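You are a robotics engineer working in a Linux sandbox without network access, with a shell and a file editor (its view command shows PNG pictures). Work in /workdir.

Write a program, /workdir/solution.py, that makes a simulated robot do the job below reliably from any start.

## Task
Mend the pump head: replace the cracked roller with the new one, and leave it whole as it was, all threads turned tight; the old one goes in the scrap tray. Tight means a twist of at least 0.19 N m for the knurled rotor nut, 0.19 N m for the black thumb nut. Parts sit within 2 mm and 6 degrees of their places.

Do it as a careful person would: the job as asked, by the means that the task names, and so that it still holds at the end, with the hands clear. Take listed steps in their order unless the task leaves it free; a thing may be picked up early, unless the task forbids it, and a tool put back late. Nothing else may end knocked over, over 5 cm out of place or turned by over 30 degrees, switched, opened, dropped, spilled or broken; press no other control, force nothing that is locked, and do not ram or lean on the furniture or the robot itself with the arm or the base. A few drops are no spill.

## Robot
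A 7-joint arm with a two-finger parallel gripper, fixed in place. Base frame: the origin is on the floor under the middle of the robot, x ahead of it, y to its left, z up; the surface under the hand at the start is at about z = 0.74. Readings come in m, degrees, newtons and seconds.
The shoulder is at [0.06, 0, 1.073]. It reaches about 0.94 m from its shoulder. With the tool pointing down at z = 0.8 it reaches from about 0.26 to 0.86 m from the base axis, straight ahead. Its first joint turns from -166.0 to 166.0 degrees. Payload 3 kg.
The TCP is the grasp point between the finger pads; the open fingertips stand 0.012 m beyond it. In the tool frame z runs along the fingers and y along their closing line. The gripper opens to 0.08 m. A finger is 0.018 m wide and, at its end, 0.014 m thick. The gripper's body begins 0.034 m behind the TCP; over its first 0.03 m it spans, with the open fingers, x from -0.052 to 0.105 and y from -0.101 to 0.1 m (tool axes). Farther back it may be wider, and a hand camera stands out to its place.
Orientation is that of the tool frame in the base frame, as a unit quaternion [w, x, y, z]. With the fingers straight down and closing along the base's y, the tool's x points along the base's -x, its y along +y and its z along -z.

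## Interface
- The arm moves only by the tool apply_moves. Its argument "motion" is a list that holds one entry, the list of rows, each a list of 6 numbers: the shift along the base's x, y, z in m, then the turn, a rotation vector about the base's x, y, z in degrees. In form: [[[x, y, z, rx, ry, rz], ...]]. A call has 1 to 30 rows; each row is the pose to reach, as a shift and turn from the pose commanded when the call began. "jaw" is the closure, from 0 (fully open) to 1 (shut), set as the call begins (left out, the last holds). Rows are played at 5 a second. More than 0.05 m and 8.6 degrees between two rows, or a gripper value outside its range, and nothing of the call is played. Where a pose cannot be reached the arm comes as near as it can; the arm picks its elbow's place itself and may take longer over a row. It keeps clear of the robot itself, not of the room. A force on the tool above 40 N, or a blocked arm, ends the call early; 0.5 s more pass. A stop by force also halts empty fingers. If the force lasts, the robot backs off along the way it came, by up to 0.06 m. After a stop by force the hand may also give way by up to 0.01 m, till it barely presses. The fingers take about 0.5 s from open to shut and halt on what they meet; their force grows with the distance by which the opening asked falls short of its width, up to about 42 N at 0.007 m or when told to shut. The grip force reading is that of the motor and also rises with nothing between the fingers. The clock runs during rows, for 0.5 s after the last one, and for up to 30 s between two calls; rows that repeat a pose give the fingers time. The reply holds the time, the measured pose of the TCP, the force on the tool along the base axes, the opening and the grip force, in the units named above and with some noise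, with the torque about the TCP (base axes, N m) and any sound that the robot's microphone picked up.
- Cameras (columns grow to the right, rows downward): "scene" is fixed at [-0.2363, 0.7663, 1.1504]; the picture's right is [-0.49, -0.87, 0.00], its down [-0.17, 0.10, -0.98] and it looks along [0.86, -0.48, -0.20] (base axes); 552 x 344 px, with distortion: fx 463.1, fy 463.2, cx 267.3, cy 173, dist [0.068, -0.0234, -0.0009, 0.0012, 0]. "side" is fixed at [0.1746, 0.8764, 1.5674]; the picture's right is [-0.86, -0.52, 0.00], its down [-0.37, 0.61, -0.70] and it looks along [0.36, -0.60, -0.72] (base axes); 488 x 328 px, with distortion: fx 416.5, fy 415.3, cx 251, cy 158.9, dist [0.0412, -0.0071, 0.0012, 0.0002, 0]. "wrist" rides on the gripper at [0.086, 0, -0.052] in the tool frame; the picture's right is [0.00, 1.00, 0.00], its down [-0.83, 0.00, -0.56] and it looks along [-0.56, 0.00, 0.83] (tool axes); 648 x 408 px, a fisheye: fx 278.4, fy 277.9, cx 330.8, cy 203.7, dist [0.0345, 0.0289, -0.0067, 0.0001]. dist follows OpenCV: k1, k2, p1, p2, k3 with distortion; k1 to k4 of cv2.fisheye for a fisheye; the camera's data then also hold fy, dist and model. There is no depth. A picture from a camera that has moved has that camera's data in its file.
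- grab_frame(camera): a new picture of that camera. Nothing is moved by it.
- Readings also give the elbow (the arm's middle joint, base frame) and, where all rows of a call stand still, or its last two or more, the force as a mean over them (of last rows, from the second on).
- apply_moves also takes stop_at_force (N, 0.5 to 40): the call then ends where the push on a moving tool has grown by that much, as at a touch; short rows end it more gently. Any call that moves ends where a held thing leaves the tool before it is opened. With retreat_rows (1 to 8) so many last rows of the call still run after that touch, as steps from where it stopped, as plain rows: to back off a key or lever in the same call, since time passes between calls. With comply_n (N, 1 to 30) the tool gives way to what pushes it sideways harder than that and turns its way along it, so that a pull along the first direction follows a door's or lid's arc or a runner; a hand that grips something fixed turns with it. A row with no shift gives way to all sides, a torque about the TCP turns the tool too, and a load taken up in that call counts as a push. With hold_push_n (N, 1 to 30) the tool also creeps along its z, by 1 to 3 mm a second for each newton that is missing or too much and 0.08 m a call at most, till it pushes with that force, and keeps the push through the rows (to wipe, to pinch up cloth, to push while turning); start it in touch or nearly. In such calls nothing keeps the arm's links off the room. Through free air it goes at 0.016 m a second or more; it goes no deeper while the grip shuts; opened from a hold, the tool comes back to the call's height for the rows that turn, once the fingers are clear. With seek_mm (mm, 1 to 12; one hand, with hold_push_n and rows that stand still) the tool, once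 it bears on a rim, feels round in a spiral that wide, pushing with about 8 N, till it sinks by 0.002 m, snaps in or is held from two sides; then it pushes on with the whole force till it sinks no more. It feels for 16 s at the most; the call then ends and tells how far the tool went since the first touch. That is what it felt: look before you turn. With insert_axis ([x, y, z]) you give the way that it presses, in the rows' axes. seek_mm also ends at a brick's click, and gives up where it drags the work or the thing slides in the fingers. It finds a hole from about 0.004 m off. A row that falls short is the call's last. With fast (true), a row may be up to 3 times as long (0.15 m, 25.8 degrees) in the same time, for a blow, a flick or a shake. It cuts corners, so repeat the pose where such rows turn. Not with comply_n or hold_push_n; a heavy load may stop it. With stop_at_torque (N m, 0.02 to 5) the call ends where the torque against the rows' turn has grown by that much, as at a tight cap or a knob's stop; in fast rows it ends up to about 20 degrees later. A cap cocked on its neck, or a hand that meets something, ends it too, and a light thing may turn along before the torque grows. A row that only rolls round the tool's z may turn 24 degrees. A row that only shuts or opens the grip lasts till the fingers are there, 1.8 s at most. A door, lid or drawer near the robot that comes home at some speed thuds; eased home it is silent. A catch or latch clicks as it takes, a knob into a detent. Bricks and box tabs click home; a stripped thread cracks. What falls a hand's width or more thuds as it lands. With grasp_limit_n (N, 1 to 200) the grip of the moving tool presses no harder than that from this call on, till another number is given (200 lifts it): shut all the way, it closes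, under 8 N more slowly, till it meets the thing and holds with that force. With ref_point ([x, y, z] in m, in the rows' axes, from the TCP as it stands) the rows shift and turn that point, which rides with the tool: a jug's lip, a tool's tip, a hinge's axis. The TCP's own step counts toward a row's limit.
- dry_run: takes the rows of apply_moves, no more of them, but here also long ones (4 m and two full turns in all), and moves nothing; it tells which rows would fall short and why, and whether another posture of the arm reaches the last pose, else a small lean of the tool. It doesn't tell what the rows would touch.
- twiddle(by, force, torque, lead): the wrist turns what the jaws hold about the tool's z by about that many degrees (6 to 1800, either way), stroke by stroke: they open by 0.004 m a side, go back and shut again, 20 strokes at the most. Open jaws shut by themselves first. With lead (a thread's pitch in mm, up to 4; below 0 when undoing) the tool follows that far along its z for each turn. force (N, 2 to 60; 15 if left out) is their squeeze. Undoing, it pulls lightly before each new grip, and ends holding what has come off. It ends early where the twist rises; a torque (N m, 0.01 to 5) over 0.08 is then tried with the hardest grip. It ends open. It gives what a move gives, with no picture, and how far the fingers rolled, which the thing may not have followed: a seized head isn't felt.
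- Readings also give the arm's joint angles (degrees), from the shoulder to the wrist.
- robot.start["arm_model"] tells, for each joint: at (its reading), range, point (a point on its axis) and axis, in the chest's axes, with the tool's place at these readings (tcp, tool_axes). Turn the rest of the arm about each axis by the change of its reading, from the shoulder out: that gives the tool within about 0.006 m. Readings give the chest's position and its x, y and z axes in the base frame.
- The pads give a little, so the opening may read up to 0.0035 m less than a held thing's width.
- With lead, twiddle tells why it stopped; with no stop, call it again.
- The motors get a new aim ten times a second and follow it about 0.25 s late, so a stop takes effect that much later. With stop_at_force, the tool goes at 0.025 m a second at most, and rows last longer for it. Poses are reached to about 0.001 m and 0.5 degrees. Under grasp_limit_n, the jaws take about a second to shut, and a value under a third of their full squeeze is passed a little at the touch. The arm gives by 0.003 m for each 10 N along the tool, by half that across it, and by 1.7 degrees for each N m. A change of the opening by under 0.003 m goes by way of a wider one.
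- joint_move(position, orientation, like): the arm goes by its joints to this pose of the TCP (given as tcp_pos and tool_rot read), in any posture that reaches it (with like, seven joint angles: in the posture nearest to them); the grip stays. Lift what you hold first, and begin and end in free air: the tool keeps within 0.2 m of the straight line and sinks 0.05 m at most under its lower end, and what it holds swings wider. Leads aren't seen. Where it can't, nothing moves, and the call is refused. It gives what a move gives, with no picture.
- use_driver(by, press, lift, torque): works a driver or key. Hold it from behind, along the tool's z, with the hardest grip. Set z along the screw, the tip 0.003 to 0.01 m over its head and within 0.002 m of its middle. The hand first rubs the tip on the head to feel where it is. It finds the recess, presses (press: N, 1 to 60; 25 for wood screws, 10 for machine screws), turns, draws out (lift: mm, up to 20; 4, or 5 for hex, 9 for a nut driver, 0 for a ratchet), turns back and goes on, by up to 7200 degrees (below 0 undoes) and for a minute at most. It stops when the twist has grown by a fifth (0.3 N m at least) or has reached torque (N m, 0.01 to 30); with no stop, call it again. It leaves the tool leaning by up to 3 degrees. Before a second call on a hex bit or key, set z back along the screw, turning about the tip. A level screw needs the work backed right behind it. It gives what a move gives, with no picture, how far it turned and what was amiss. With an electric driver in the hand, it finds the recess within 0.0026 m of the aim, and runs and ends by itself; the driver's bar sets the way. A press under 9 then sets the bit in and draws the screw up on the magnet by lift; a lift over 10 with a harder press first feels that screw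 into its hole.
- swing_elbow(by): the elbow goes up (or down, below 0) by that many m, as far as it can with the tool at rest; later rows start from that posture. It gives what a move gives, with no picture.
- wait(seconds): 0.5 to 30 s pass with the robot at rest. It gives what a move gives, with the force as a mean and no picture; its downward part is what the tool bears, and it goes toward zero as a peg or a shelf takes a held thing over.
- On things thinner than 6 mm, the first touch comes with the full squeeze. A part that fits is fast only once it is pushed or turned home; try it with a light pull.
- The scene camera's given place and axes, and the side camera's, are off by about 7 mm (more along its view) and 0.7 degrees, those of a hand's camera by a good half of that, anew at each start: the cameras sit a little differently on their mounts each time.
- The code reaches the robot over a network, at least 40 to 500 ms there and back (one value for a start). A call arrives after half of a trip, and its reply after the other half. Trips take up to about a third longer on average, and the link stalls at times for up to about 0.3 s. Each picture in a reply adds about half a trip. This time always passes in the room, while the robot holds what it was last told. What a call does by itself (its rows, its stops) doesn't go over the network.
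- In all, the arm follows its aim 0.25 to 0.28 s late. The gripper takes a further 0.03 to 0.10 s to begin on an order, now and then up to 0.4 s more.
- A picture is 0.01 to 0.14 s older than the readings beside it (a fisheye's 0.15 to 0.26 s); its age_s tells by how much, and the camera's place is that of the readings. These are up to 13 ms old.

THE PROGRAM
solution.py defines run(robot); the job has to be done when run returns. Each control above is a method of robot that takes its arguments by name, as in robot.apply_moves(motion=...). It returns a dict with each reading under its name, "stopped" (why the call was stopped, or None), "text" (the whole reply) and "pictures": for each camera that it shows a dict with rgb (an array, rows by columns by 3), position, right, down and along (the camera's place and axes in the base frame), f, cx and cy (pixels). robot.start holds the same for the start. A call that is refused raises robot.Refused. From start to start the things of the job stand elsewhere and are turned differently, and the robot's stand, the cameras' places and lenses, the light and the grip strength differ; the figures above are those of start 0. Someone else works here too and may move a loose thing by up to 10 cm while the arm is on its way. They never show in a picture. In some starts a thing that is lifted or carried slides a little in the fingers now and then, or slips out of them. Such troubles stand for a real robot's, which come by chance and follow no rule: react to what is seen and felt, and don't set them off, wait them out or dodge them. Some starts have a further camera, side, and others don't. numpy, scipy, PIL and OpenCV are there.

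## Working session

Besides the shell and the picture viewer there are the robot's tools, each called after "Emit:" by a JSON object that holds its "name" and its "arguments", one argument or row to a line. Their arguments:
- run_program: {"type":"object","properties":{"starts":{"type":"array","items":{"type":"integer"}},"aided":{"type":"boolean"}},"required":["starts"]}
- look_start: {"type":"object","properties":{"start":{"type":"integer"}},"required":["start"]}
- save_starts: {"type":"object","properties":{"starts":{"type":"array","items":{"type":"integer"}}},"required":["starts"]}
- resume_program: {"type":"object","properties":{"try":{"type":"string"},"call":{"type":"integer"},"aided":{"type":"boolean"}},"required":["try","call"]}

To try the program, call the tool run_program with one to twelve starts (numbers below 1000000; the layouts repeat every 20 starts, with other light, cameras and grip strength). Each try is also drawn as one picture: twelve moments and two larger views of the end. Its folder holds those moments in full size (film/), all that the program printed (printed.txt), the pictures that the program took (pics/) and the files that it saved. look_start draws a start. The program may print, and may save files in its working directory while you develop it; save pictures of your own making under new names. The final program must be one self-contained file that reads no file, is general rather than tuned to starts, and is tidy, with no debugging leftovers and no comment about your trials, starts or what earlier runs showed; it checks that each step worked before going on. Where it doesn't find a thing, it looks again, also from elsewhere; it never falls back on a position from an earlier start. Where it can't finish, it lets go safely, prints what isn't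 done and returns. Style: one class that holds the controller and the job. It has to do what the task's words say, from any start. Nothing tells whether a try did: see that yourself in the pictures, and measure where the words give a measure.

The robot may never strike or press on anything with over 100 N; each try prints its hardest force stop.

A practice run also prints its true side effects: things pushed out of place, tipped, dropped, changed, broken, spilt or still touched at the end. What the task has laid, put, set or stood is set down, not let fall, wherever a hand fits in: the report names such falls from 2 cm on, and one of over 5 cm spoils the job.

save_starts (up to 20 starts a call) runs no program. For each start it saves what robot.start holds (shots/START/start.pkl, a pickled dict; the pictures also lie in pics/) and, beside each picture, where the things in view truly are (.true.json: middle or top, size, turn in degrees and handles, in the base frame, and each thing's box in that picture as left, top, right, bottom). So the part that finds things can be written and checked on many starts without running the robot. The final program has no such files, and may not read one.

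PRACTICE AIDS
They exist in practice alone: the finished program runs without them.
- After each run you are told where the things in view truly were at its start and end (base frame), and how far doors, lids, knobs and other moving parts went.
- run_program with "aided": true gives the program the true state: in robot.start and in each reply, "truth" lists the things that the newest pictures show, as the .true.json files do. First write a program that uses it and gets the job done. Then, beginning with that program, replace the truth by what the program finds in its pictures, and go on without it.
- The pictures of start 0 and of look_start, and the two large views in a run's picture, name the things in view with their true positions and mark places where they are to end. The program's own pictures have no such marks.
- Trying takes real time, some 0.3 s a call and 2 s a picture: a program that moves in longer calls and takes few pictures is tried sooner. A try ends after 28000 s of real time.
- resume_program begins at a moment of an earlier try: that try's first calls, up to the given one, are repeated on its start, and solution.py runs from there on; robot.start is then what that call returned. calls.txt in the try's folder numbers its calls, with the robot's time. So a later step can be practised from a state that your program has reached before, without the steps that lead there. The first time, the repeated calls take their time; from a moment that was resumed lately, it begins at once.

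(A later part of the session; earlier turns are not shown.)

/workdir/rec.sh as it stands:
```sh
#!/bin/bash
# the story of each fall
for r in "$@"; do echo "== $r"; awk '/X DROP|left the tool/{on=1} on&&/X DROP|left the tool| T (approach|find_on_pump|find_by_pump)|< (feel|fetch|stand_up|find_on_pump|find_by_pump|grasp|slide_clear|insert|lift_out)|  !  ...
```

```bash
cd /workdir && sed -n 900,1372p pump.py
```

```text
        return self.pump[3] + part.yaw

    def askew(self, part, twist):
        """By how much a grip, turned by twist against the part, differs from one that suits the part's seat."""
        return self.nearest(twist - self.seat_yaw(part) + self.on_pump(part.seat)[3], 0, part.period or 1)

    def feel(self, part):
        """Press lightly on the part at its seat: how far its top stands too high, or None if it is missing."""
        self.track_pump()
        pose = self.on_pump(part.seat)
        touch = pose[2] + part.top + self.FINGERTIP
        self.travel(pose, self.attitude(self.seat_yaw(part)), opening=12 if part is self.plate else 10)
        clear = self.pump[2] + part.entry + part.top + self.FINGERTIP + 5
        self.go(np.r_[pose[:2], clear], step=10)
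        self.align(pose)
        felt = self.lower(touch + 3, step=3, force=5) or self.lower(touch - 4, step=1.2, force=4)
        excess = self.tcp[2] - touch
        self.rise()
        return excess if felt else None

    def take_off(self, part, raised=0):
        """Grip the part at its seat, or so much above, undo it if it is a nut, and lift it off its pin."""
        self.track_pump()
        pose = self.on_pump(part.seat) + [0, 0, raised, 0]
        point = np.r_[pose[:2], max(pose[2] + part.grip, self.pump[2] + part.wrist_floor)]
        rot = self.attitude(self.seat_yaw(part))
        self.travel(point, rot, opening=part.width + 10)
        if not self.grasp(part, point, rot):
            return False
        foot = self.unscrew(part, raised) if part.thread else pose[2]
        if foot is None:
            self.release(part)
            return False
        pose[2] = foot
        self.hold(part, pose)
        free = self.tcp[2] + self.pump[2] + part.entry - pose[2] + 5
        for force in (10, 15, 20):
            if not self.lower(free, step=3, force=force):
                return True
            self.align(self.tool_for(part, pose, self.split(self.rot)[0])[0])
        self.release(part)
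        return False

    def regrip(self, part, turns_out, roll):
        """Open, roll the wrist back and follow a nut that stands so many turns above its seat.

        The hand returns to where the nut had drawn it, since a nut gripped off its middle drags the pump along.
        """
        height = max(part.seat[2] + np.clip(turns_out, 0, self.THREAD) + part.grip - 1, part.wrist_floor)
        point = np.r_[self.tcp[:2], self.pump[2] + height]
        self.held = None
        self.set_jaws(part.width + 12)
        self.go(point)
        if self.tcp[2] < point[2] - 1:   # a push leaves the arm's aim deeper than the tool
            self.go(point)
        self.turn_wrist(roll)
        self.align(point)

    def unscrew(self, part, turns):
        """Turn the gripped nut off stroke by stroke. Gives the height of its foot once it is free, else None."""
        for _ in range(14):
            turns += self.turn_wrist(self.ROLL_RANGE[0], opening=0)
            if not self.grips(part):
                return None
            if turns > self.THREAD - 0.7:
                start = self.tcp[2]
                self.lower(start + 6, step=2, force=7)
                if self.tcp[2] > start + 2 and self.grips(part):
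                    return self.on_pump(part.seat)[2] + min(turns, self.THREAD) + self.tcp[2] - start
            self.regrip(part, turns, self.ROLL_RANGE[1])
        return None

    def screw_on(self, part):
        """Run the gripped nut down its thread and tighten it. False if it never gets tight."""
        turns = 0
        for stroke in range(14):
            push = dict(hold_push_n=4) if stroke < 2 or (stroke % 3 == 2 and turns > self.THREAD) else {}
            turns += self.turn_wrist(self.ROLL_RANGE[1], 23.5 if turns < self.THREAD - 1.6 else 12, opening=0,
                                     stop_at_torque=0.15, **push)
            if not self.grips(part):
                return False
            if self.reply["stopped"] and self.tighten():
                return True
            self.regrip(part, self.THREAD - turns, self.ROLL_RANGE[0])
        return False

    def tighten(self):
        """Turn on in small steps till the two highest torques read reach the aim. False if they never do."""
        torques = [0, 0]
        while np.mean(sorted(torques)[-2:]) < self.TIGHT:
            if self.roll > self.ROLL_RANGE[1] or len(torques) > 24:
                return False
            self.play([[0, 0, 0, 0, 0, -4]])
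            torques.append(self.reply["moment"][2])
        return True

    def pinned(self):
        """Whether something keeps the held part from moving sideways, either way, once the push is eased."""
        self.go(self.aim + 2 * self.UP)
        here = self.aim
        stops = [self.go(here + self.rot.apply([0, 3 * side, 0]), step=1, stop_at_force=3) for side in (1, -1)]
        self.go(here)
        return all(stops)

    def bring_over_seat(self, part):
        """Carry the held part over its seat. Gives the TCP and attitude at which it will sit there."""
        pose, yaw = self.on_pump(part.seat), self.seat_yaw(part)
        if part.thread:
            yaw = self.homeward(pose) + 175
        elif part.period:
            yaw = self.nearest(pose[3] + part.twist, yaw, part.period)
        point, rot = self.tool_for(part, pose, yaw)
        self.carry(point, rot)
        return point, rot

    def insert(self, part):
        """Thread the held part onto its pin and lower it till it rests. False if it does not go on."""
        point, rot = self.bring_over_seat(part)
        if not self.pump_unmoved():
            self.track_pump()
            point, rot = self.bring_over_seat(part)
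        entry = point[2] + part.entry - part.seat[2]
        rest = point[2] + (self.THREAD + 2 if part.thread else 3)
        # The cover would tilt and jam if it felt for its two studs, so it is aimed anew instead.
        for shift in (0, 0.5, -0.5, 0) if part is self.cover else (0,):
            aim = point + rot.apply([shift, 0, 0])
            if not self.go(np.r_[aim[:2], entry + 3], step=3, stop_at_force=4):
                self.align(aim, 0.5, 7 if part is self.cover else 2)
                self.lower(point[2] - 4, step=1.5, force=4)
            if self.tcp[2] < entry - 4:
                break
        for attempt in range(4):
            on_pin = self.tcp[2] < entry - 5
            if self.tcp[2] < rest or not on_pin and part is self.cover:
                break
            if on_pin and (attempt % 2 == 0 or part is self.cover):
                rocking = np.array([0, 1, 2, 3, 1, -1, -3, -2, -1, 0]) * (part is self.plate and attempt > 0)
                self.play([[0, 0, 0, 0, 0, turn] for turn in rocking], hold_push_n=6)
            else:
                self.play([[0] * 6] * 5, hold_push_n=8, seek_mm=3)
                if part.thread and self.tcp[2] > rest and self.pinned():
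                    return True
        return self.tcp[2] < max(rest, entry - 5)

    def put_down(self, point):
        """Lower the held part till it touches, and let go unless the TCP is then well above point."""
        touched = (self.go(point + 9 * self.UP, step=4, stop_at_force=4)
                   or self.lower(self.pump[2] + 7, step=1.5, force=3))
        landed = touched and self.tcp[2] < point[2] + 10
        if landed:
            self.release(self.held)
        return landed

    def park(self, yaw=None):
        """Set the held part down on the bare table."""
        part = self.held
        if part.home is None:
            part.home = self.free_spot(part)
        if yaw is None:
            yaw = self.pump[3] - 90 + self.askew(part, part.twist)
        for _ in range(4):
            pose = np.r_[part.home[:3], yaw - part.twist]
            point, rot = self.tool_for(part, pose, yaw)
            self.carry(point, rot)
            if self.put_down(point):
                part.pose = pose
                return
            part.spot = (part.spot[0] - np.copysign(70, part.spot[0]), part.spot[1])
            part.home = self.free_spot(part)
        raise RuntimeError(f"the {part.name} could not be set down")

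    def discard(self):
        """Stand the held part in the scrap tray."""
        part, shunned = self.held, []
        for _ in range(5):
            pose = self.tray + [0, 0, 4, 0]
            yaw, part.lean = self.stance(part, pose[:3] + part.grip * self.UP, self.pump[3] + self.YAWS,
                                         (0, -8, -15, 10), shunned)
            point, rot = self.tool_for(part, pose, yaw)
            self.carry(point, rot)
            if self.labels(self.look(), self.tray, 12):
                if self.put_down(point):
                    part.pose = pose
                    return
                shunned.append((yaw, part.lean))
            self.find_tray()
        raise RuntimeError(f"the {part.name} could not be put in the scrap tray")

    def lift_out(self, part):
        """Raise what the fingers grip, stepping aside where it catches under something. False if it stays fast."""
        things, height = np.vstack(self.obstacles(part)), self.tcp[2] + 80
        for _ in range(4):
            if not self.lower(height, step=4, force=7):
                return True
            away = min(self.tcp - things, key=np.linalg.norm) * [1, 1, 0]
            self.go(self.aim - 3 * self.UP + 4 * away / np.linalg.norm(away), step=2, stop_at_force=4)
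        return False

    def handles(self, part, posture, pose):
        """Ways to grip a fallen part, whose posture may be unknown. The plate is gripped by an arm.

        Each gives a point, the tool's yaw, the opening, and the fingertips' height over the point for a good hold.
        """
        lying = posture is not None and posture.lying
        middle = pose[:3] + (part.width if lying else part.top) / 2 * self.UP
        if part is self.plate:
            if posture is None:
                u, v, _ = self.local(self.pump, middle)
                pose, = self.peaks(*self.match(self.view_from(u, v + 50), part.marks, part.channel, part.floor, middle,
                                               12, 1.5, range(0, 120, 5)), 0, most=1)
            return [(self.place([*pose[:2], middle[2], yaw], [28, 0, 0]), yaw + turn, self.ARM_GAP, -5)
                    for yaw in pose[3] + np.arange(0, 360, 120) for turn in (0, 180)]
        if posture is None:
            return [(middle, yaw, np.hypot(part.width, part.top) + 6, -7) for yaw in self.pump[3] + self.YAWS]
        if lying:
            ways = [(pose[3] + turn, part.width, -3) for turn in (0, 180)]
            ways += [(pose[3] + turn, max(part.top, 20), part.width / 2 - 9) for turn in (90, 270)]
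        else:
            ways = [(yaw, part.width, part.top / 2 - 9) for yaw in self.pump[3] + self.YAWS]
        return [(self.place([*middle, yaw], [shift, 0, 0]), yaw, span + 8, height)
                for yaw, span, height in ways for shift in (0, -4, 4)]

    def fetch(self, part, posture, pose, shunned):
        """Grip a fallen part, however it lies, and set it down on the open table. False if that does not work."""
        def effort(middle, yaw, opening, height):
            way_down = [self.awkwardness(part, middle + (height + self.FINGERTIP + above) * self.UP, opening, shunned)
                        for above in (0, 6, 18)]
            return min((np.mean([awkward(yaw, lean) for awkward in way_down]) + (40 + abs(lean)) * (lean != 0), lean)
                       for lean in (0, -15, 15, -30, 30, 45))

        (_, lean), (middle, yaw, opening, _) = min(((effort(*way), way) for way in self.handles(part, posture, pose)),
                                                   key=lambda rated: rated[0][0])
        part.spot = self.OPEN_TABLE
        part.home = self.free_spot(part)
        _, axis = self.leaning_yaw(part, part.home[:3], self.pump[3] + self.YAWS, shunned)
        shunned.append((yaw, lean))
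        self.travel(middle, self.attitude(yaw, lean), opening=opening)
        if self.lower(middle[2] + 5, step=3, force=3):
            self.go(self.aim + self.UP)
        if self.tcp[2] > middle[2] + self.FINGERTIP + min(part.top / 2, 8) + 1:
            return False
        if self.set_jaws(0) or self.gap < 5 or not self.lift_out(part):
            if self.gap < 5:
                self.vacant.append(pose)
            self.lower(middle[2] + 5, step=3, force=3)
            self.set_jaws(opening)
            return False
        shunned.clear()
        self.hold(part, np.r_[self.tcp - (part.radius + 16) * self.UP, 0], lean)
        # A lying part, gripped by its sides or by its ends, comes to lie along the way that the hand will lean.
        yaws = axis + np.array((0, 180) if self.grips(part) else (90, 270))
        self.park(self.stance(part, part.home[:3] + 16.5 * self.UP, yaws, (lean,))[0])
        return True

    def slide_clear(self, part, pose):
        """Draw a part on the pump's deck to a roomier place, with a light press on its top. Gives whether it has."""
        foot = self.local(self.pump, pose[:3])
        places = np.vstack(self.grid([*foot, 0], 8, 3))
        room = np.linalg.norm(places[:, None, :2] - self.pump_solid[:, :2], axis=-1).min(1)
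        way = places[np.argmax(room * (abs(places[:, :2]) < self.HOUSING).all(1))] - foot
        if not self.DECK - 10 < foot[2] < self.DECK + 25 or np.linalg.norm(way) < 5:
            return False
        way = self.place([0, 0, 0, self.pump[3]], way)
        touch = pose[:3] + (min(part.top, part.width) + self.FINGERTIP) * self.UP
        yaw, _ = self.stance(part, touch + way / 2, self.pump[3] + self.YAWS, opening=1)
        self.travel(touch, self.attitude(yaw), opening=0)
        if not self.lower(touch[2] - 8, step=3, force=3) or self.tcp[2] > touch[2] + 15:
            return False
        self.play([np.r_[share * way, 0, 0, 0] for share in np.r_[0, np.linspace(0, 1, 15)]], hold_push_n=3)
        return True

    def stand_up(self, part, posture, shunned):
        """Turn a fallen part by quarter turns: gripped leaning one way, it is set down leaning the other way."""
        foot, elsewhere = part.pose[:3], self.place(self.pump, [*self.OPEN_TABLE, 0])
        cost, yaw = self.leaning_yaw(part, foot, part.pose[3] + np.arange(0, 360, posture.period or 15), shunned)
        if cost > self.leaning_yaw(part, elsewhere, self.pump[3] + self.YAWS, shunned)[0] + 80:
            self.fetch(part, posture, part.pose, shunned)
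            return
        gripping = self.attitude(yaw, self.LEANS[0])
        self.travel(foot, gripping, opening=part.width + 10)
        for middle in posture.middles:
            if not self.grasp(part, self.place([*foot, yaw], [-min(middle, 8), 0, 16.5]), gripping):
                shunned.append((yaw, self.LEANS[0]))
                return
            pose = np.r_[foot + middle * self.UP, 0]
            self.hold(part, pose, self.LEANS[1])
            point, rot = self.tool_for(part, pose, yaw)
            self.go(self.aim + 14 * self.UP, step=7)
            self.go(np.r_[point[:2], self.aim[2]], rot)
            self.lower(foot[2] + 12, step=1.5, force=3)
            self.release(part)
            part.pose = np.r_[foot, yaw]

    def turn_over(self, part, posture, shunned):
        """Turn the plate back by an arm: it is set down on the other two, leaning so far that it tips upright."""
        tips = {yaw: self.place([*part.pose[:3], yaw], [32, 0, posture.grip])
                for yaw in part.pose[3] + np.arange(0, 360, 120)}
        _, yaw, lean = min((self.awkwardness(part, tip, posture.width + 10, shunned)(yaw, lean) + 90 * (lean == 0),
                            yaw, lean) for yaw, tip in tips.items() for lean in (self.LEANS[1], 0))
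        part.spot = self.OPEN_TABLE
        part.home = self.free_spot(part)
        self.travel(tips[yaw], self.attitude(yaw, lean), opening=posture.width + 10)
        if not self.grasp(posture, tips[yaw], self.attitude(yaw, lean)):
            shunned.append((yaw, lean))
            return
        self.hold(part, part.pose, lean)
        yaw = self.homeward(part.home) - 90 * np.sign(self.local(self.pump, part.home[:3])[0])
        if lean:
            part.lean, part.offset = 80, self.attitude(0, 80).inv().apply(-49 * self.UP)
            self.travel(part.home, self.attitude(yaw, part.lean), self.CARRY + 40)
        self.park(yaw)

    def approach(self, part, postures, shunned):
        """Find the part on the table and hover close over it. Gives its posture, the tool's yaw and lean, or None."""
        for rough, far in self.sightings(part, postures):
            def detour(yaw):
                return abs(self.askew(part, yaw - rough[3])) > 7

            if np.hypot(*(rough - part.pose)[:2]) > 10:
                shunned.clear()
            yaws = self.pump[3] + self.YAWS
            if part.period:
                rough[3] = self.nearest(rough[3], part.pose[3], part.period)
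                yaws -= self.askew(part, yaws[0] - rough[3])
            yaw, lean = self.stance(part, rough[:3] + part.grip * self.UP, yaws, (0, -8, -15, -30, 10, 20, 30),
                                    shunned, detour=detour)
            if lean or detour(yaw) or part.home is None:
                part.home = self.free_spot(part)
            self.travel(rough, self.attitude(yaw, lean), opening=part.width + 10)
            self.go(rough[:3] + (part.grip + 55) * self.UP, step=4.5, stop_at_force=4)
            near = self.look()
            found = self.recognise([far, near], postures, rough)
            if not found or not -3 < found[1][2] - self.pump[2] < 8:
                found = self.recognise([near], postures, rough)
            elif found[1][2] < self.pump[2] + 2.5:
                # Unless the part is clearly raised, the table's height is better known than two pictures tell it.
                found = self.recognise([near], found[:1], rough) or found
            if found:
                posture, part.pose = found
                return posture, yaw + (part.pose[3] - rough[3] if part.period else 0), lean
        return None

    def pick_up(self, part, postures):
        """Take the part from the table, upright in the hand. False if it is not found in one of these postures."""
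        shunned = []
        for _ in range(12):
            found = self.approach(part, postures, shunned)
            if not found:
                return False
            posture, yaw, lean = found
            if posture is not part and part is self.plate:
                self.turn_over(part, posture, shunned)
            elif posture is not part:
                self.stand_up(part, posture, shunned)
            elif self.grasp(part, part.pose[:3] + (part.grip + abs(lean) / 10) * self.UP, self.attitude(yaw, lean)):
                self.hold(part, part.pose, lean)
                if not lean and abs(self.askew(part, part.twist)) < 7:
                    return True
                self.park()
            else:
                shunned.append((yaw, lean))
        raise RuntimeError(f"the {part.name} could not be picked up")

    def retrieve(self, part):
        """Pick up a part that has fallen, on the pump or on the table."""
        if part.pose is None:
            part.pose = self.on_pump(part.seat)
        shunned = []
        for find in (self.find_on_pump, self.find_by_pump, self.find_on_pump):
            for attempt in range(6):
                found = None if part is self.cover else find(part)
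                if found and attempt % 3 == 1 and self.slide_clear(part, found[1]):
                    shunned.clear()
                elif found is None or self.fetch(part, *found, shunned):
                    break
            if self.pick_up(part, part.postures):
                return
        raise RuntimeError(f"the {part.name} is lost or lies where the fingers cannot get at it")

    # ---------------------------------------------------------------- the job

    def remove(self, part):
        """Take a part off the pump. The cracked roller goes in the scrap tray, the others on the table."""
        if part is not self.old_roller:
            part.home = self.free_spot(part)
        self.before, self.vacant, raised = self.photograph(), [], 0
        for _ in range(8):
            try:
                if raised is None:
                    self.retrieve(part)
                if self.held or self.take_off(part, raised):
                    return self.discard() if part is self.old_roller else self.park()
            except InterruptedError as slip:
                print(slip)
            raised = self.feel(part)
        raise RuntimeError(f"the {part.name} could not be taken off")

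    def scrap(self, part):
        """Put a part in the scrap tray. If it is lost on the way, but clear of the pump, the repair goes on."""
        try:
            self.remove(part)
        except RuntimeError as trouble:
            if self.held or self.feel(part) is not None or self.find_on_pump(part) is not None:
                raise
            print(f"Not done: put the {part.name} in the scrap tray ({trouble}).")

    def install(self, part):
        """Put a part from the table on its seat, tight if it is a nut, and check its height there."""
        self.before, self.vacant, raised, missing = self.photograph(), [part.pose], None, False
        for _ in range(8):
            try:
                if raised is not None and self.take_off(part, raised):
                    self.park()
                if missing or not self.pick_up(part, [part]):
                    self.retrieve(part)
                if not self.insert(part):
                    self.park()
                    raised, missing = None, False
                    continue
                fast = not part.thread or self.screw_on(part)
                self.release(part)
            except InterruptedError as slip:
                print(slip)
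                fast = not part.thread
            raised = self.feel(part)
            missing = raised is None
            if fast and not missing and -1.5 < raised < 1.9:
                part.pose = None
                return
        raise RuntimeError(f"the {part.name} could not be put in its place")

    def survey(self):
        """Find the pump and what stands round it."""
        self.find_pump()
        self.find_leaflet()
        self.first_views = list(self.wide_views())
        self.find_tray()
        self.new_roller.pose, _ = next(self.sightings(self.new_roller, [self.new_roller]), (None, None))
        if self.new_roller.pose is None:
            raise RuntimeError("the new roller was not found")

    def withdraw(self):
        """Set down whatever is still in the hand and lift the hand clear."""
        try:
            if self.held:
                self.park()
            self.rise()
            self.go(np.r_[self.aim[:2], max(self.aim[2], self.TABLE + self.HIGH)])
        except (RuntimeError, InterruptedError, self.robot.Refused) as trouble:
            print("While withdrawing:", trouble)

    def run(self):
        outer = [*self.thumb_nuts, *self.spacers, self.cover, self.rotor_nut]
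        steps = [("find the pump, the scrap tray and the new roller", self.survey)]
        steps += [(f"take off the {part.name}", self.remove, part) for part in outer]
        steps += [("find the rotor's angle", self.find_rotor_angle),
                  ("take off the rotor plate", self.remove, self.plate),
                  ("find the cracked roller", self.find_cracked_roller),
                  ("put the cracked roller in the scrap tray", self.scrap, self.old_roller)]
        steps += [(f"fit the {part.name}", self.install, part) for part in (self.new_roller, self.plate, *outer[::-1])]
        try:
            while steps:
                _, action, *arguments = steps[0]
                action(*arguments)
                del steps[0]
            print("The pump head is mended.")
        except (RuntimeError, InterruptedError, self.robot.Refused) as trouble:
            print(f"Stopped: {trouble}. Not done: " + "; ".join(step[0] for step in steps) + ".")
        self.withdraw()


def run(robot):
    PumpHeadRepair(robot).run()
```

```bash
cd /workdir && cat dev.py; ./rec.sh runs/046_start195 | head -80
```

```text
"""Development wrapper: logs what the program does to log.txt."""
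import numpy as np, time, traceback, functools, inspect
np.set_printoptions(precision=1,suppress=True,linewidth=200)
NAMES={'thumb nut':'black thumb nut','spacer':'nylon spacer','cover':'pump cover','rotor nut':'knurled rotor nut','rotor plate':'rotor plate','new roller':'roller','cracked roller':'cracked roller'}
def short(v):
    if isinstance(v,list) and v and hasattr(v[0],"lying"): return f"{len(v)} postures"
    if hasattr(v,'name') and hasattr(v,'seat'): return v.name
    if hasattr(v,'lying'): return 'lying' if v.lying else 'inverted'
    if isinstance(v,dict): return 'view'
    if isinstance(v,(tuple,list)): return '('+', '.join(short(x) for x in v[:4])+')'
    if isinstance(v,np.ndarray): return str(v) if v.size<8 else 'arr'
    if isinstance(v,(float,np.floating)): return f'{v:.2f}'
    if hasattr(v,'as_quat'): return 'rot'
    return str(v)[:80]
class Proxy:
    def __init__(s,rb): s.rb=rb; s.start=rb.start; s.Refused=rb.Refused; s.n=0; s.job=None; s.f=open('log.txt','w',buffering=1); s.t=0; s.depth=0; s.truth=rb.start.get('truth'); s.pic=0
    def log(s,*a): print(f'{s.n:4d} {s.t:6.1f}',' '*s.depth,*a,file=s.f)
    def __getattr__(s,name):
        def call(**kw):
            r=getattr(s.rb,name)(**kw); s.n+=1; s.t=r.get('time_s',s.t); j=s.job
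            if r.get('truth'): s.truth=r['truth']
            if name=='grab_frame':
                s.pic+=1; s.log('. picture',s.pic)
                if r.get('truth') and j.held:
                    p=j.held; c=[t for t in r['truth'] if t['name']==NAMES[p.name]]
                    if c:
                        t=min(c,key=lambda t:np.linalg.norm(1000*np.array(t['centre'])-j.tcp))
                        foot=np.r_[1000*np.array(t['centre'][:2]),1000*t['foot_top_z'][0]]
                        s.log('T inhand',p.name,'true',j.rot.inv().apply(foot-j.tcp),'believed',p.offset,'tilt',t['tilt'],'twist',f"{j.nearest(j.split(j.rot)[0]-t['yaw']-p.twist,0,p.period or 360):.1f}")
                return r
            p=1000*np.array(r['tcp_pos']); loc=j.local(j.pump,p) if j is not None and j.pump is not None else p
            st=(r['stopped'] or '').replace('stopped in row','r').replace('the force on the tool changed by as much as was asked','TOUCH').replace("; the commanded pose now lies on the row's line, as far along as the tool got",'')
            o={k:round(v,2) for k,v in kw.items() if k!='motion' and not isinstance(v,list)}
            snd=[l for l in r['text'].split('\n') if l.lower().startswith(('sound','heard'))]
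            s.log('.',name[:5],len(kw['motion'][0]) if 'motion' in kw else '',o or '',loc,f"j7={r['joint angles'][6]:.0f} F={np.array(r.get('mean force',r['ft_force']))} Mz={r['moment'][2]} w={r['grip_width']*1000:.1f}",st[:260],snd or '',np.round(r['joint angles']).astype(int) if name!='apply_moves' else '')
            return r
        return call
TRACE='slide_clear lift_out untwist find_by_pump turn_over pump_unmoved fetch stand_up retrieve find_on_pump recognise survey find_pump calibrate track_pump find_leaflet labels find_tray find_rotor_angle find_cracked_roller free_spot stance fit candidates grasp feel take_off unscrew screw_on tighten twist pinned insert carry put_down park discard approach pick_up remove install withdraw'.split()
def wrap(cls,extra=()):
    class Dev(cls): pass
    for name in TRACE+list(extra):
        if not hasattr(cls,name): continue
        def make(name):
            def f(self,*a,**k):
                px=self.robot; quiet=name in('untwist','fit','stance','candidates','labels','recognise')
                if name=='fit': return cls.fit(self,*a,**k)
                if not quiet: px.log('>',name,*[short(x) for x in a])
                px.depth+=1; t=time.process_time()
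                try: r=getattr(cls,name)(self,*a,**k)
                except BaseException as e:
                    px.depth-=1; px.log('!',name,repr(e)); raise
                px.depth-=1
                if name!='untwist' or r: px.log('<',name,*[x.name for x in a if hasattr(x,'seat')],'=',short(r),f'cpu {time.process_time()-t:.1f}')
                if name in('calibrate','track_pump'): px.log('pump',self.pump,'mount',self.mount) if name=='calibrate' else px.log('pump',self.pump)
                if name=='find_leaflet': px.log('leaflet',self.leaflet,None if self.leaflet is None else self.local(self.pump,self.leaflet[:3]))
                if name=='find_tray': px.log('tray',self.tray,self.local(self.pump,self.tray[:3]))
                if name=='find_rotor_angle': px.log('rotor',self.plate.seat)
                if name=='find_cracked_roller': px.log('cracked',self.old_roller.seat)
                if name in('approach','find_on_pump','find_by_pump') and px.truth and r is not None:
                    c=[t for t in px.truth if t['name']==NAMES[a[0].name]]; at=a[0].pose if name=='approach' else r[1]+[0,0,(a[0].width if r[0] and r[0].lying else a[0].top)/2,0]
                    if c:
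                        t=min(c,key=lambda t:np.linalg.norm(1000*np.array(t['centre'])-at[:3]))
                        px.log('T',name,a[0].name,short(r[0]),self.local(self.pump,at[:3]),'err',at[:3]-np.r_[1000*np.array(t['centre'][:2]),1000*(t['foot_top_z'][0] if name=='approach' else t['centre'][2])],'tilt',t['tilt'])
                return r
            return f
        setattr(Dev,name,make(name))
    return Dev
def start(cls,robot,extra=()):
    px=Proxy(robot); job=wrap(cls,extra)(px); px.job=job; return job
def faulty(cls,rng,chance,near=False):
    """Lets parts fall on purpose, at a random place of a carry."""
    class Faulty(cls):
        armed=None; done=()
        def carry(self,point,rot):
            key=(id(self.held),self.held.home is not None and np.linalg.norm(self.local(self.pump,point)[:2])<100)
            if key not in self.done and not self.held.lean:
                self.done+=(key,)
                if rng.random()<chance.get(self.held.name,0): self.armed=rng.uniform(0.03,1.05) if not near else rng.uniform(0.68,0.98) if key[1] else rng.uniform(0.03,0.32)
            return cls.carry(self,point,rot)
        def go(self,path,rot=None,**k):
            if self.armed is None or np.ndim(path)<2: return cls.go(self,path,rot,**k)
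            n=max(int(self.armed*len(path)),1); self.armed=None
            cls.go(self,path[:n],rot,**k)
            part,self.held=self.held,None
            self.play([[0,0,0,*rng.normal(0,3,2).clip(-5,5),0]])
            self.robot.log('X DROP',part.name,self.local(self.pump,self.tcp))
            self.play([[0]*6]*6,part.width+14); self.held=part; self.set_jaws(0)
    return Faulty
def run(cls,robot,extra=(),chance=None,seed=0,near=False):
    if chance: cls=faulty(cls,np.random.default_rng([seed,int(np.asarray(robot.start['pictures']['wrist']['rgb']).astype(np.int64).sum())]),chance,near)
    job=start(cls,robot,extra)
    try: job.run()
    except Exception: traceback.print_exc(); job.robot.log(traceback.format_exc())
def resume(cls,robot,run,upto,extra=()):
    """A job with what the logged run knew at call upto."""
    import re,pickle
    num=lambda s:np.array([float(x) for x in re.findall(r'-?\d+\.?\d*',s)])
    st=pickle.load(open('/workdir/shots/%d/start.pkl'%(int(run.split('start')[1])%20),'rb'))
    for k in('arm_model','chest position'): robot.start.setdefault(k,st[k])
    j=start(cls,robot,extra); seen={}
    for l in open(f'/workdir/runs/{run}/log.txt'):
        if not l.split() or not l.split()[0].isdigit() or int(l.split()[0])>upto: continue
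        if ' mount ' in l: v=num(l.split('pump')[1]); j.pump=v[:4]; j.mount=v[4:]
        elif re.search(r' pump \[',l): j.pump=num(l.split('pump')[1])
        elif re.search(r' leaflet \[',l): j.leaflet=num(l.split('leaflet')[1])[:4]
        elif re.search(r' tray \[',l): j.tray=num(l.split('tray')[1])[:4]
        elif re.search(r' rotor \[',l): j.plate.seat=num(l.split('rotor')[1])
        elif re.search(r' cracked \[',l): j.old_roller.seat=num(l.split('cracked')[1]); j.new_roller.seat=j.old_roller.seat.copy()
        m=re.search(r'< free_spot (.*) = (\[.*\])',l)
        if m:
            p=next(p for p in j.parts if p.name==m[1] and id(p) not in seen) if any(p.name==m[1] and id(p) not in seen for p in j.parts) else None
            if p: seen[id(p)]=1; p.home=num(m[2]); p.pose=p.home.copy()
    return j
== runs/046_start195
192 X DROP thumb nut [ 69.4 -10.7 199.9]
203 < feel thumb nut = None
212 T find_on_pump thumb nut thumb nut [ 61.1 -17.6 161. ] err [-0.9 -0.2 -0.6] tilt 13
223 < fetch thumb nut thumb nut = True
232 T approach thumb nut thumb nut [ 256.3 -193.2 0. ] err [ 0.1 -0.5 -0.6] tilt 0
242 < remove thumb nut = None
267 X DROP spacer [-47.4 -30. 197.2]
278 < feel spacer = None
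287 T find_on_pump spacer spacer [-50.6 -22.4 157.9] err [-0.5 -1. 0.3] tilt 0
299 < fetch spacer spacer = True
308 T approach spacer spacer [ 258.9 -248.8 0. ] err [-0.1 0.3 -0.6] tilt 0
317 < remove spacer = None
496 X DROP cracked roller [ 31.3 -13.6 203.4]
507 < feel cracked roller = None
516 < find_on_pump cracked roller = None
542 T approach cracked roller lying [225.7 -37.6 4.4] err [-0.6 -0.3 2.7] tilt 90
557 < fetch cracked roller = True
557 < stand_up cracked roller = None
566 T approach cracked roller lying [ 202. -198.6 0. ] err [ 0.3 -0.1 2.4] tilt 90
576 < stand_up cracked roller = None
588 T approach cracked roller cracked roller [ 202.4 -200.5 0. ] err [ 0.3 0.3 -0.6] tilt 0
598 < remove cracked roller = None
626 X DROP new roller [ 11.2 -18.7 173.4]
638 < feel new roller = 0.44
638 < install new roller = None
704 . apply 21 [-22.1 -88.6 150. ] j7=-102 F=[ 0.2 -1.3 -1.2] Mz=-0.02 w=0.0 r 15: the held thing left the too
713 < feel rotor nut = None
722 < find_on_pump rotor nut = None
733 T approach rotor nut rotor nut [ -32.7 -125. 0. ] err [ 0.8 0.2 -0.6] tilt 0
751 T approach rotor nut rotor nut [ -44.8 -177.5 0. ] err [ 0.3 0.4 -0.6] tilt 0
765 < insert rotor nut = True
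820 < feel rotor nut = 0.84
820 < install rotor nut = None
925 X DROP spacer [ 13.3 -63.6 179.3]
937 < feel spacer = None
946 T find_on_pump spacer spacer [ 14.1 -63.4 77. ] err [ 0.3 -0. 0.4] tilt 0
953 < fetch spacer spacer = False
964 T find_on_pump spacer spacer [ 14. -63.5 76.8] err [ 0.2 -0. 0.2] tilt 0
968 < slide_clear spacer = False
978 < fetch spacer spacer = False
989 T find_on_pump spacer spacer [ 14.1 -63.5 76.7] err [ 0.3 -0.1 0. ] tilt 0
996 < fetch spacer spacer = False
1007 T find_on_pump spacer spacer [ 14.3 -63.5 76.9] err [ 0.4 -0.2 0.3] tilt 0
1016 < fetch spacer spacer = False
1026 T find_on_pump spacer spacer [ 14.2 -63.7 76.8] err [ 0.2 -0.3 0.2] tilt 0
1029 < slide_clear spacer = False
1038 < fetch spacer spacer = False
1049 T find_on_pump spacer spacer [ 14.3 -63.6 76.6] err [ 0.3 -0.3 -0. ] tilt 0
1055 < fetch spacer spacer = False
1093 T find_by_pump spacer None [ 115.5 -100.5 4. ] err [ 46.3 -97.7 -72.6] tilt 0
1104 < fetch spacer = False
1114 < find_by_pump spacer = None
1150 T find_on_pump spacer spacer [ 14.2 -63.6 76.8] err [ 0.3 -0.2 0.1] tilt 0
1159 < fetch spacer spacer = False
1169 T find_on_pump spacer spacer [ 14.2 -63.5 76.2] err [ 0.4 -0.1 -0.4] tilt 0
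1172 < slide_clear spacer = False
1181 < fetch spacer spacer = False
1191 T find_on_pump spacer spacer [ 14.3 -63.6 76.4] err [ 0.4 -0.3 -0.2] tilt 0
1197 < fetch spacer spacer = False
1207 T find_on_pump spacer spacer [ 14.1 -63.6 76.7] err [ 0.2 -0.2 0. ] tilt 0
1214 < fetch spacer spacer = False
1224 T find_on_pump spacer spacer [ 14.3 -63.5 76.9] err [ 0.4 -0.2 0.2] tilt 0
1227 < slide_clear spacer = False
1235 < fetch spacer spacer = False
1245 T find_on_pump spacer spacer [ 14.2 -63.7 76.7] err [ 0.3 -0.3 0. ] tilt 0
1251 < fetch spacer spacer = False
1279 ! install RuntimeError('the spacer is lost or lies where the fingers cannot get at it')
```

```bash
cd /workdir && grep -n "cracked \[\|rotor \[" runs/046_start195/log.txt; awk '$1>=598 && $1<=700' runs/046_start195/log.txt | cut -c1-170 | grep -v "stance\|picture" | head -120; ls runs/046_start195 runs/046_start195/film
```

```text
699: 445  882.0  rotor [  0.    0.  104.5  90. ]
753: 475  938.2  cracked [ 22.5 -13.   78.    0. ]
 598 1216.2     . apply 2 {'jaw': 0.6} [190.  -23.1  32.8] j7=-137 F=[-0.2 -0.2 -0. ] Mz=0.03 w=32.2   
 598 1216.2    < put_down = True cpu 0.0
 598 1216.2   < discard = None cpu 0.1
 598 1216.2  < remove cracked roller = None cpu 7.8
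 598 1216.2  > install new roller
 598 1216.2   > track_pump
 599 1218.9    . apply 9  [190.4 -22.  216.2] j7=-138 F=[-0.5  1.1  0.1] Mz=-0.02 w=32.2   
 600 1223.2    . apply 17  [  1.5  -1.6 213.3] j7=-10 F=[ 0.9 -0.4 -0.5] Mz=0.04 w=32.2   
 601 1224.6    . wait  {'seconds': 0.6} [  1.5  -1.6 213.3] j7=-10 F=[ 0.1 -0.2  0.1] Mz=0.0 w=32.2   [ 32  36   3  84  -2  60 -10]
 602 1224.6   < track_pump = view cpu 0.0
 602 1224.6   pump [649.  407.9 739.4 315.3]
 603 1226.9   . apply 4  [ 95.4  -0.7 239.6] j7=-17 F=[ 0.9 -0.2  0.2] Mz=0.0 w=32.2   
 604 1228.4   . wait  {'seconds': 0.6} [ 95.4  -0.7 239.7] j7=-17 F=[ 0.  -0.1 -0. ] Mz=0.0 w=32.2   [ 26  40   2  73  -1  67 -17]
 606 1231.2   . apply 7  [-95.5   0.2 237.7] j7=-2 F=[ 0.2 -0.3  0.3] Mz=0.02 w=32.2   
 607 1232.7   . wait  {'seconds': 0.6} [-95.5   0.1 237.7] j7=-2 F=[ 0.1 -0.2 -0.1] Mz=-0.01 w=32.2   [40 33  3 86 -2 62 -2]
 608 1232.7   > pick_up new roller 1 postures
 608 1232.7    > approach new roller 1 postures ()
 609 1235.3     . apply 6  [-175.8 -126.4  219.3] j7=6 F=[ 0.2 -0.6  1.1] Mz=-0.02 w=32.2   
 610 1236.8     . wait  {'seconds': 0.6} [-175.5 -126.3  219.1] j7=6 F=[-0.1  0.1  0.4] Mz=-0.02 w=32.2   [ 44  13   6 119  -2  48   6]
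 611 1236.8     < candidates new roller = ([434.5 440.  739.4 315.3]) cpu 0.0
 611 1236.8     < recognise = (new roller, [434.2 439.6 739.4 315.3]) cpu 0.0
 611 1236.8     > free_spot new roller
 612 1240.1      . apply 9  [  55.1 -223.5  213.7] j7=-21 F=[-1.6  0.3 -0.2] Mz=0.0 w=32.2   
 613 1241.5      . wait  {'seconds': 0.6} [  54.7 -223.3  213.7] j7=-21 F=[-0.   0.1 -0. ] Mz=-0.02 w=32.2   [ 28   4  -3 133   0  44 -21]
 614 1241.5     < free_spot new roller = [611.1 197.8 739.4 315.3] cpu 0.1
 615 1244.9     . apply 9 {'jaw': 0.6} [-176.1 -128.2  213.2] j7=6 F=[-0.6  0.8 -0.9] Mz=0.0 w=32.2   
 616 1251.7     . apply 30 {'stop_at_force': 4} [-174.1 -130.9   83.2] j7=8 F=[ 0.8  0.1 -0.7] Mz=0.02 w=32.2   
 617 1253.0     . apply 2 {'stop_at_force': 4} [-174.4 -129.8   83.1] j7=8 F=[-1.3 -0.2 -0.7] Mz=-0.01 w=32.2   
 618 1254.5     . wait  {'seconds': 0.6} [-174.3 -129.8   83.1] j7=8 F=[ 0.1 -0.1 -0.3] Mz=0.02 w=32.2   [ 44  28   5 121  -4  32   8]
 619 1254.5     < recognise = (new roller, [434.1 439.3 740.3 315.3]) cpu 0.0
 619 1254.5     < recognise = (new roller, [434.7 439.8 739.4 315.3]) cpu 0.0
 619 1254.5    < approach new roller = (new roller, 585.27, 0) cpu 0.2
 619 1254.5    T approach new roller new roller [-174.7 -128.2    0. ] err [ 0.7 -0.2 -0.6] tilt 0
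 619 1254.5    > grasp new roller [434.7 439.8 767.4] rot
 620 1258.3     . apply 12 {'stop_at_force': 4} [-175.3 -127.4   41.9] j7=8 F=[-0.2  0.5 -0.9] Mz=0.02 w=32.2   
 621 1259.8     . apply 3 {'stop_at_force': 5} [-174.5 -128.5   41.8] j7=8 F=[-0.1  0.2  0.7] Mz=0.01 w=32.2   
 622 1261.8     . apply 6 {'stop_at_force': 4} [-173.9 -128.8   27.6] j7=8 F=[ 0.1  0.  -0.1] Mz=0.02 w=32.2   
 623 1263.3     . apply 2 {'jaw': 1.0} [-173.9 -128.7   27.6] j7=8 F=[-0.   0.1  0.1] Mz=0.01 w=21.0   
 623 1263.3    < grasp new roller = True cpu 0.0
 623 1263.3   < pick_up new roller = True cpu 0.3
 623 1263.3   > insert new roller
 623 1263.3    > carry [656.3 382.4 845. ] rot
 624 1265.1     . apply 5  [-173.8 -127.5   74.6] j7=8 F=[0.  0.2 0.1] Mz=0.03 w=21.0   
 625 1268.9     . apply 14  [ 12.3 -19.9 173.3] j7=-94 F=[-0.6 -0.1 -0.3] Mz=-0.02 w=21.0   
 626 1270.0     . apply 1  [ 11.2 -18.7 173.4] j7=-99 F=[ 1.   0.5 -0.2] Mz=-0.02 w=21.0   
 626 1270.0     X DROP new roller [ 11.2 -18.7 173.4]
 627 1272.3     . apply 6 {'jaw': 0.55} [ 11.7 -18.6 173.4] j7=-99 F=[ 0.  0. -0.] Mz=-0.01 w=35.7   
 628 1273.7     . apply 2 {'jaw': 1.0} [ 11.7 -18.6 173.4] j7=-99 F=[ 0.1 -0.  -0.2] Mz=0.03 w=0.0   
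 628 1273.7    ! carry InterruptedError('the new roller slipped out of the fingers')
 628 1273.7   ! insert InterruptedError('the new roller slipped out of the fingers')
 628 1273.7   > feel new roller
 628 1273.7    > track_pump
 629 1275.2     . apply 3  [ 13.9 -17.4 212.4] j7=-95 F=[0.2 0.  0.3] Mz=-0.02 w=0.0   
 630 1278.7     . apply 13  [  1.2  -0.3 215.2] j7=-9 F=[-0.1 -0.3 -0.1] Mz=0.01 w=0.0   
 631 1280.2     . wait  {'seconds': 0.6} [  1.2  -0.4 215.1] j7=-9 F=[0.1 0.1 0.2] Mz=0.02 w=0.0   [32 37  4 83 -2 61 -9]
 632 1280.2    < track_pump = view cpu 0.0
 632 1280.2    pump [649.  407.9 739.4 315.3]
 633 1284.2    . apply 13 {'jaw': 0.88} [ 22.3 -14.  215.5] j7=-95 F=[ 0.9 -0.1  0.6] Mz=-0.01 w=10.2   
 634 1286.7    . apply 8  [ 22.5 -14.4 155. ] j7=-94 F=[-0.6  0.1 -0.2] Mz=0.01 w=10.2   
 635 1288.2    . apply 3 {'stop_at_force': 5} [ 22.5 -12.7 155. ] j7=-94 F=[-0.5 -0.2 -0.6] Mz=-0.01 w=10.2   
 636 1291.6    . apply 13 {'stop_at_force': 5} [ 22.8 -13.4 119.8] j7=-94 F=[0.1 0.6 0.8] Mz=-0.02 w=10.2   
 637 1293.6    . apply 7 {'stop_at_force': 4} [ 23.3 -13.1 116.7] j7=-94 F=[0.5 0.1 0.6] Mz=-0.02 w=10.2 r 5: TOUCH  
 638 1295.4    . apply 5  [ 23.1 -11.8 215.4] j7=-95 F=[ 0.1 -0.7 -0.6] Mz=-0.02 w=10.2   
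 638 1295.4   < feel new roller = 0.44 cpu 0.1
 638 1295.4  < install new roller = None cpu 0.4
 638 1295.4  > install rotor plate
 638 1295.4   > track_pump
 639 1298.9    . apply 13  [ -1.8  -0.  215.6] j7=-8 F=[ 0.7  0.8 -0.3] Mz=0.02 w=10.2   
 640 1300.4    . wait  {'seconds': 0.6} [ -1.6  -0.1 215.5] j7=-8 F=[-0.2  0.2  0.2] Mz=-0.01 w=10.2   [31 36  5 84 -4 60 -8]
 641 1300.4   < track_pump = view cpu 0.0
 641 1300.4   pump [649.  407.9 739.4 315.3]
 642 1302.6   . apply 4  [ 94.3   1.3 238. ] j7=-16 F=[-1.3 -0.8 -0.3] Mz=-0.02 w=10.2   
 643 1304.1   . wait  {'seconds': 0.6} [ 94.3   1.3 238.1] j7=-16 F=[-0.   0.2  0.1] Mz=0.0 w=10.2   [ 25  40   4  73  -3  66 -16]
 645 1307.0   . apply 7  [-95.5   2.3 242.7] j7=-0 F=[-0.1  0.   0.9] Mz=-0.01 w=10.2   
 646 1308.5   . wait  {'seconds': 0.6} [-95.2   2.1 242.4] j7=-0 F=[ 0.  -0.1 -0. ] Mz=-0.01 w=10.2   [36 33  8 85 -5 62  0]
 647 1308.5   > pick_up rotor plate 1 postures
 647 1308.5    > approach rotor plate 1 postures ()
 648 1311.5     . apply 8  [  39.7 -177.4  214.1] j7=-17 F=[-0.2  0.   0.2] Mz=0.01 w=10.2   
 649 1313.1     . wait  {'seconds': 0.6} [  39.7 -177.4  214.1] j7=-17 F=[-0.1  0.2 -0.3] Mz=0.02 w=10.2   [ 23  10   4 125  -1  45 -17]
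 650 1313.1     < candidates rotor plate = ([550.6 252.1 739.4 325.3]) cpu 0.0
 650 1313.1     < recognise = (rotor plate, [552.9 254.8 739.4 330.2]) cpu 0.0
 651 1315.1     . apply 2 {'jaw': 0.55} [  40.  -177.1  214.6] j7=-17 F=[-0.5  0.  -0.5] Mz=-0.01 w=35.8   
 652 1321.9     . apply 30 {'stop_at_force': 4} [  41.4 -177.5   83.2] j7=-17 F=[-0.2  0.5  0.1] Mz=-0.01 w=35.8   
 653 1323.6     . apply 4 {'stop_at_force': 4} [  39.7 -176.7   74.9] j7=-17 F=[-0.7  0.2 -0.3] Mz=0.04 w=35.8   
 654 1325.1     . wait  {'seconds': 0.6} [  39.7 -176.7   75. ] j7=-17 F=[ 0.2 -0.   0.1] Mz=0.02 w=35.8   [ 25  26   2 126  -2  28 -17]
 655 1325.1     < recognise = (rotor plate, [552.9 255.3 738.6 809.9]) cpu 0.1
 655 1325.1     < recognise = (rotor plate, [552.5 255.  739.4 809.8]) cpu 0.0
 655 1325.1    < approach rotor plate = (rotor plate, 584.77, 0) cpu 0.3
 655 1325.1    T approach rotor plate rotor plate [  39.1 -176.6    0. ] err [-0.5 -5.  -0.6] tilt 0
 655 1325.1    > grasp rotor plate [552.5 255.  759.4] rot
 656 1329.0     . apply 12 {'stop_at_force': 4} [  37.6 -175.9   32.8] j7=-16 F=[ 0.3 -0.5  0.9] Mz=0.0 w=35.8   
 657 1330.4     . apply 3 {'stop_at_force': 5} [  40.1 -176.4   32.8] j7=-16 F=[ 0.3  0.1 -0.2] Mz=-0.01 w=35.8   
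 658 1331.9     . apply 3 {'stop_at_force': 5} [  38.1 -176.5   33. ] j7=-16 F=[-0.5  0.2 -0.3] Mz=0.0 w=35.8   
 659 1333.4     . apply 3 {'stop_at_force': 5} [  39.2 -176.5   33. ] j7=-16 F=[-0.3 -0.2 -0.4] Mz=-0.01 w=35.8   
 660 1335.5     . apply 6 {'stop_at_force': 4} [  40.1 -176.    19.1] j7=-16 F=[-0.2 -0.3  0.7] Mz=-0.02 w=35.8   
 661 1337.0     . apply 2 {'jaw': 1.0} [  40.2 -176.3   19.1] j7=-16 F=[ 0.2 -0.1 -0.1] Mz=0.01 w=24.2   
 661 1337.0    < grasp rotor plate = True cpu 0.0
 661 1337.0   < pick_up rotor plate = True cpu 0.3
 661 1337.0   > insert rotor plate
 661 1337.0    > carry [649.2 407.9 863. ] rot
 662 1338.9     . apply 5  [  40.3 -177.8   67. ] j7=-16 F=[ 0.6 -0.4 -0.9] Mz=0.01 w=24.2   
 663 1342.2     . apply 12  [  1.    1.6 175.5] j7=33 F=[ 0.4 -0.8 -0.3] Mz=-0.03 w=24.2   
 663 1342.2    < carry = None cpu 0.0
 663 1342.2    > pump_unmoved
 664 1343.7     . wait  {'seconds': 0.6} [  1.1   1.5 175.6] j7=33 F=[ 0.1 -0.1 -0.5] Mz=0.01 w=24.2   [37 39 -4 84  3 56 33]
 665 1343.7     T inhand rotor plate true [-3.2  3.7 19. ] believed [ 0.3  0.  19.1] tilt 0 twist -29.8
 665 1343.7    < pump_unmoved = True cpu 0.0
 666 1346.9    . apply 9 {'stop_at_force': 4} [ -0.3  -1.4 154.1] j7=33 F=[-0.7  1.   0.6] Mz=0.01 w=24.2   
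 667 1348.4    . apply 3 {'stop_at_force': 5} [ -0.5   1.  155.3] j7=33 F=[-0.7 -1.2 -0.5] Mz=-0.02 w=24.2   
 668 1349.9    . apply 3 {'stop_at_force': 5} [  0.1  -0.7 154.3] j7=33 F=[ 0.  -0.4 -0.1] Mz=0.01 w=24.2   
 669 1353.1    . apply 25 {'stop_at_force': 4} [  0.6   0.7 140.6] j7=33 F=[-2.2  1.4  0.5] Mz=0.02 w=24.2 r 12: TOUCH  
 670 1356.0    . apply 10 {'hold_push_n': 6} [  0.7   0.6 140.6] j7=33 F=[-3.7  1.5  5.5] Mz=-0.02 w=24.2   
 671 1360.6    . apply 5 {'hold_push_n': 8, 'seek_mm': 3} [ -0.9   0.1 123.8] j7=35 F=[-0.7  0.4  5.2] Mz=0.02 w=24.3 r 5: it sank and bears again, or is held from two si
 671 1360.6   < insert rotor plate = True cpu 0.1
 672 1362.0   . apply 2 {'jaw': 0.55} [ -0.8  -0.  123.8] j7=35 F=[-0.2  0.1  0.4] Mz=0.0 w=36.4   
 672 1362.0   > feel rotor plate
 672 1362.0    > track_pump
 673 1363.9     . apply 5  [  0.3   0.3 216.2] j7=34 F=[-0.6  0.6 -0.3] Mz=0.03 w=36.4   
 674 1366.1     . apply 7  [ -0.2   1.2 214.1] j7=-9 F=[ 0.1 -0.1 -0.1] Mz=0.0 w=36.4   
 675 1367.6     . wait  {'seconds': 0.6} [ -0.2   1.2 214.2] j7=-9 F=[0.  0.  0.1] Mz=0.04 w=36.4   [31 37  4 83 -3 60 -9]
runs/046_start195:
calls.txt
film
film.png
log.txt
pics
printed.txt
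solution.py

runs/046_start195/film:
00_0s.png
01_77s.png
02_126s.png
03_248s.png
04_484s.png
05_664s.png
06_912s.png
07_1130s.png
08_1547s.png
09_2113s.png
10_2344s.png
11_2631s.png
```

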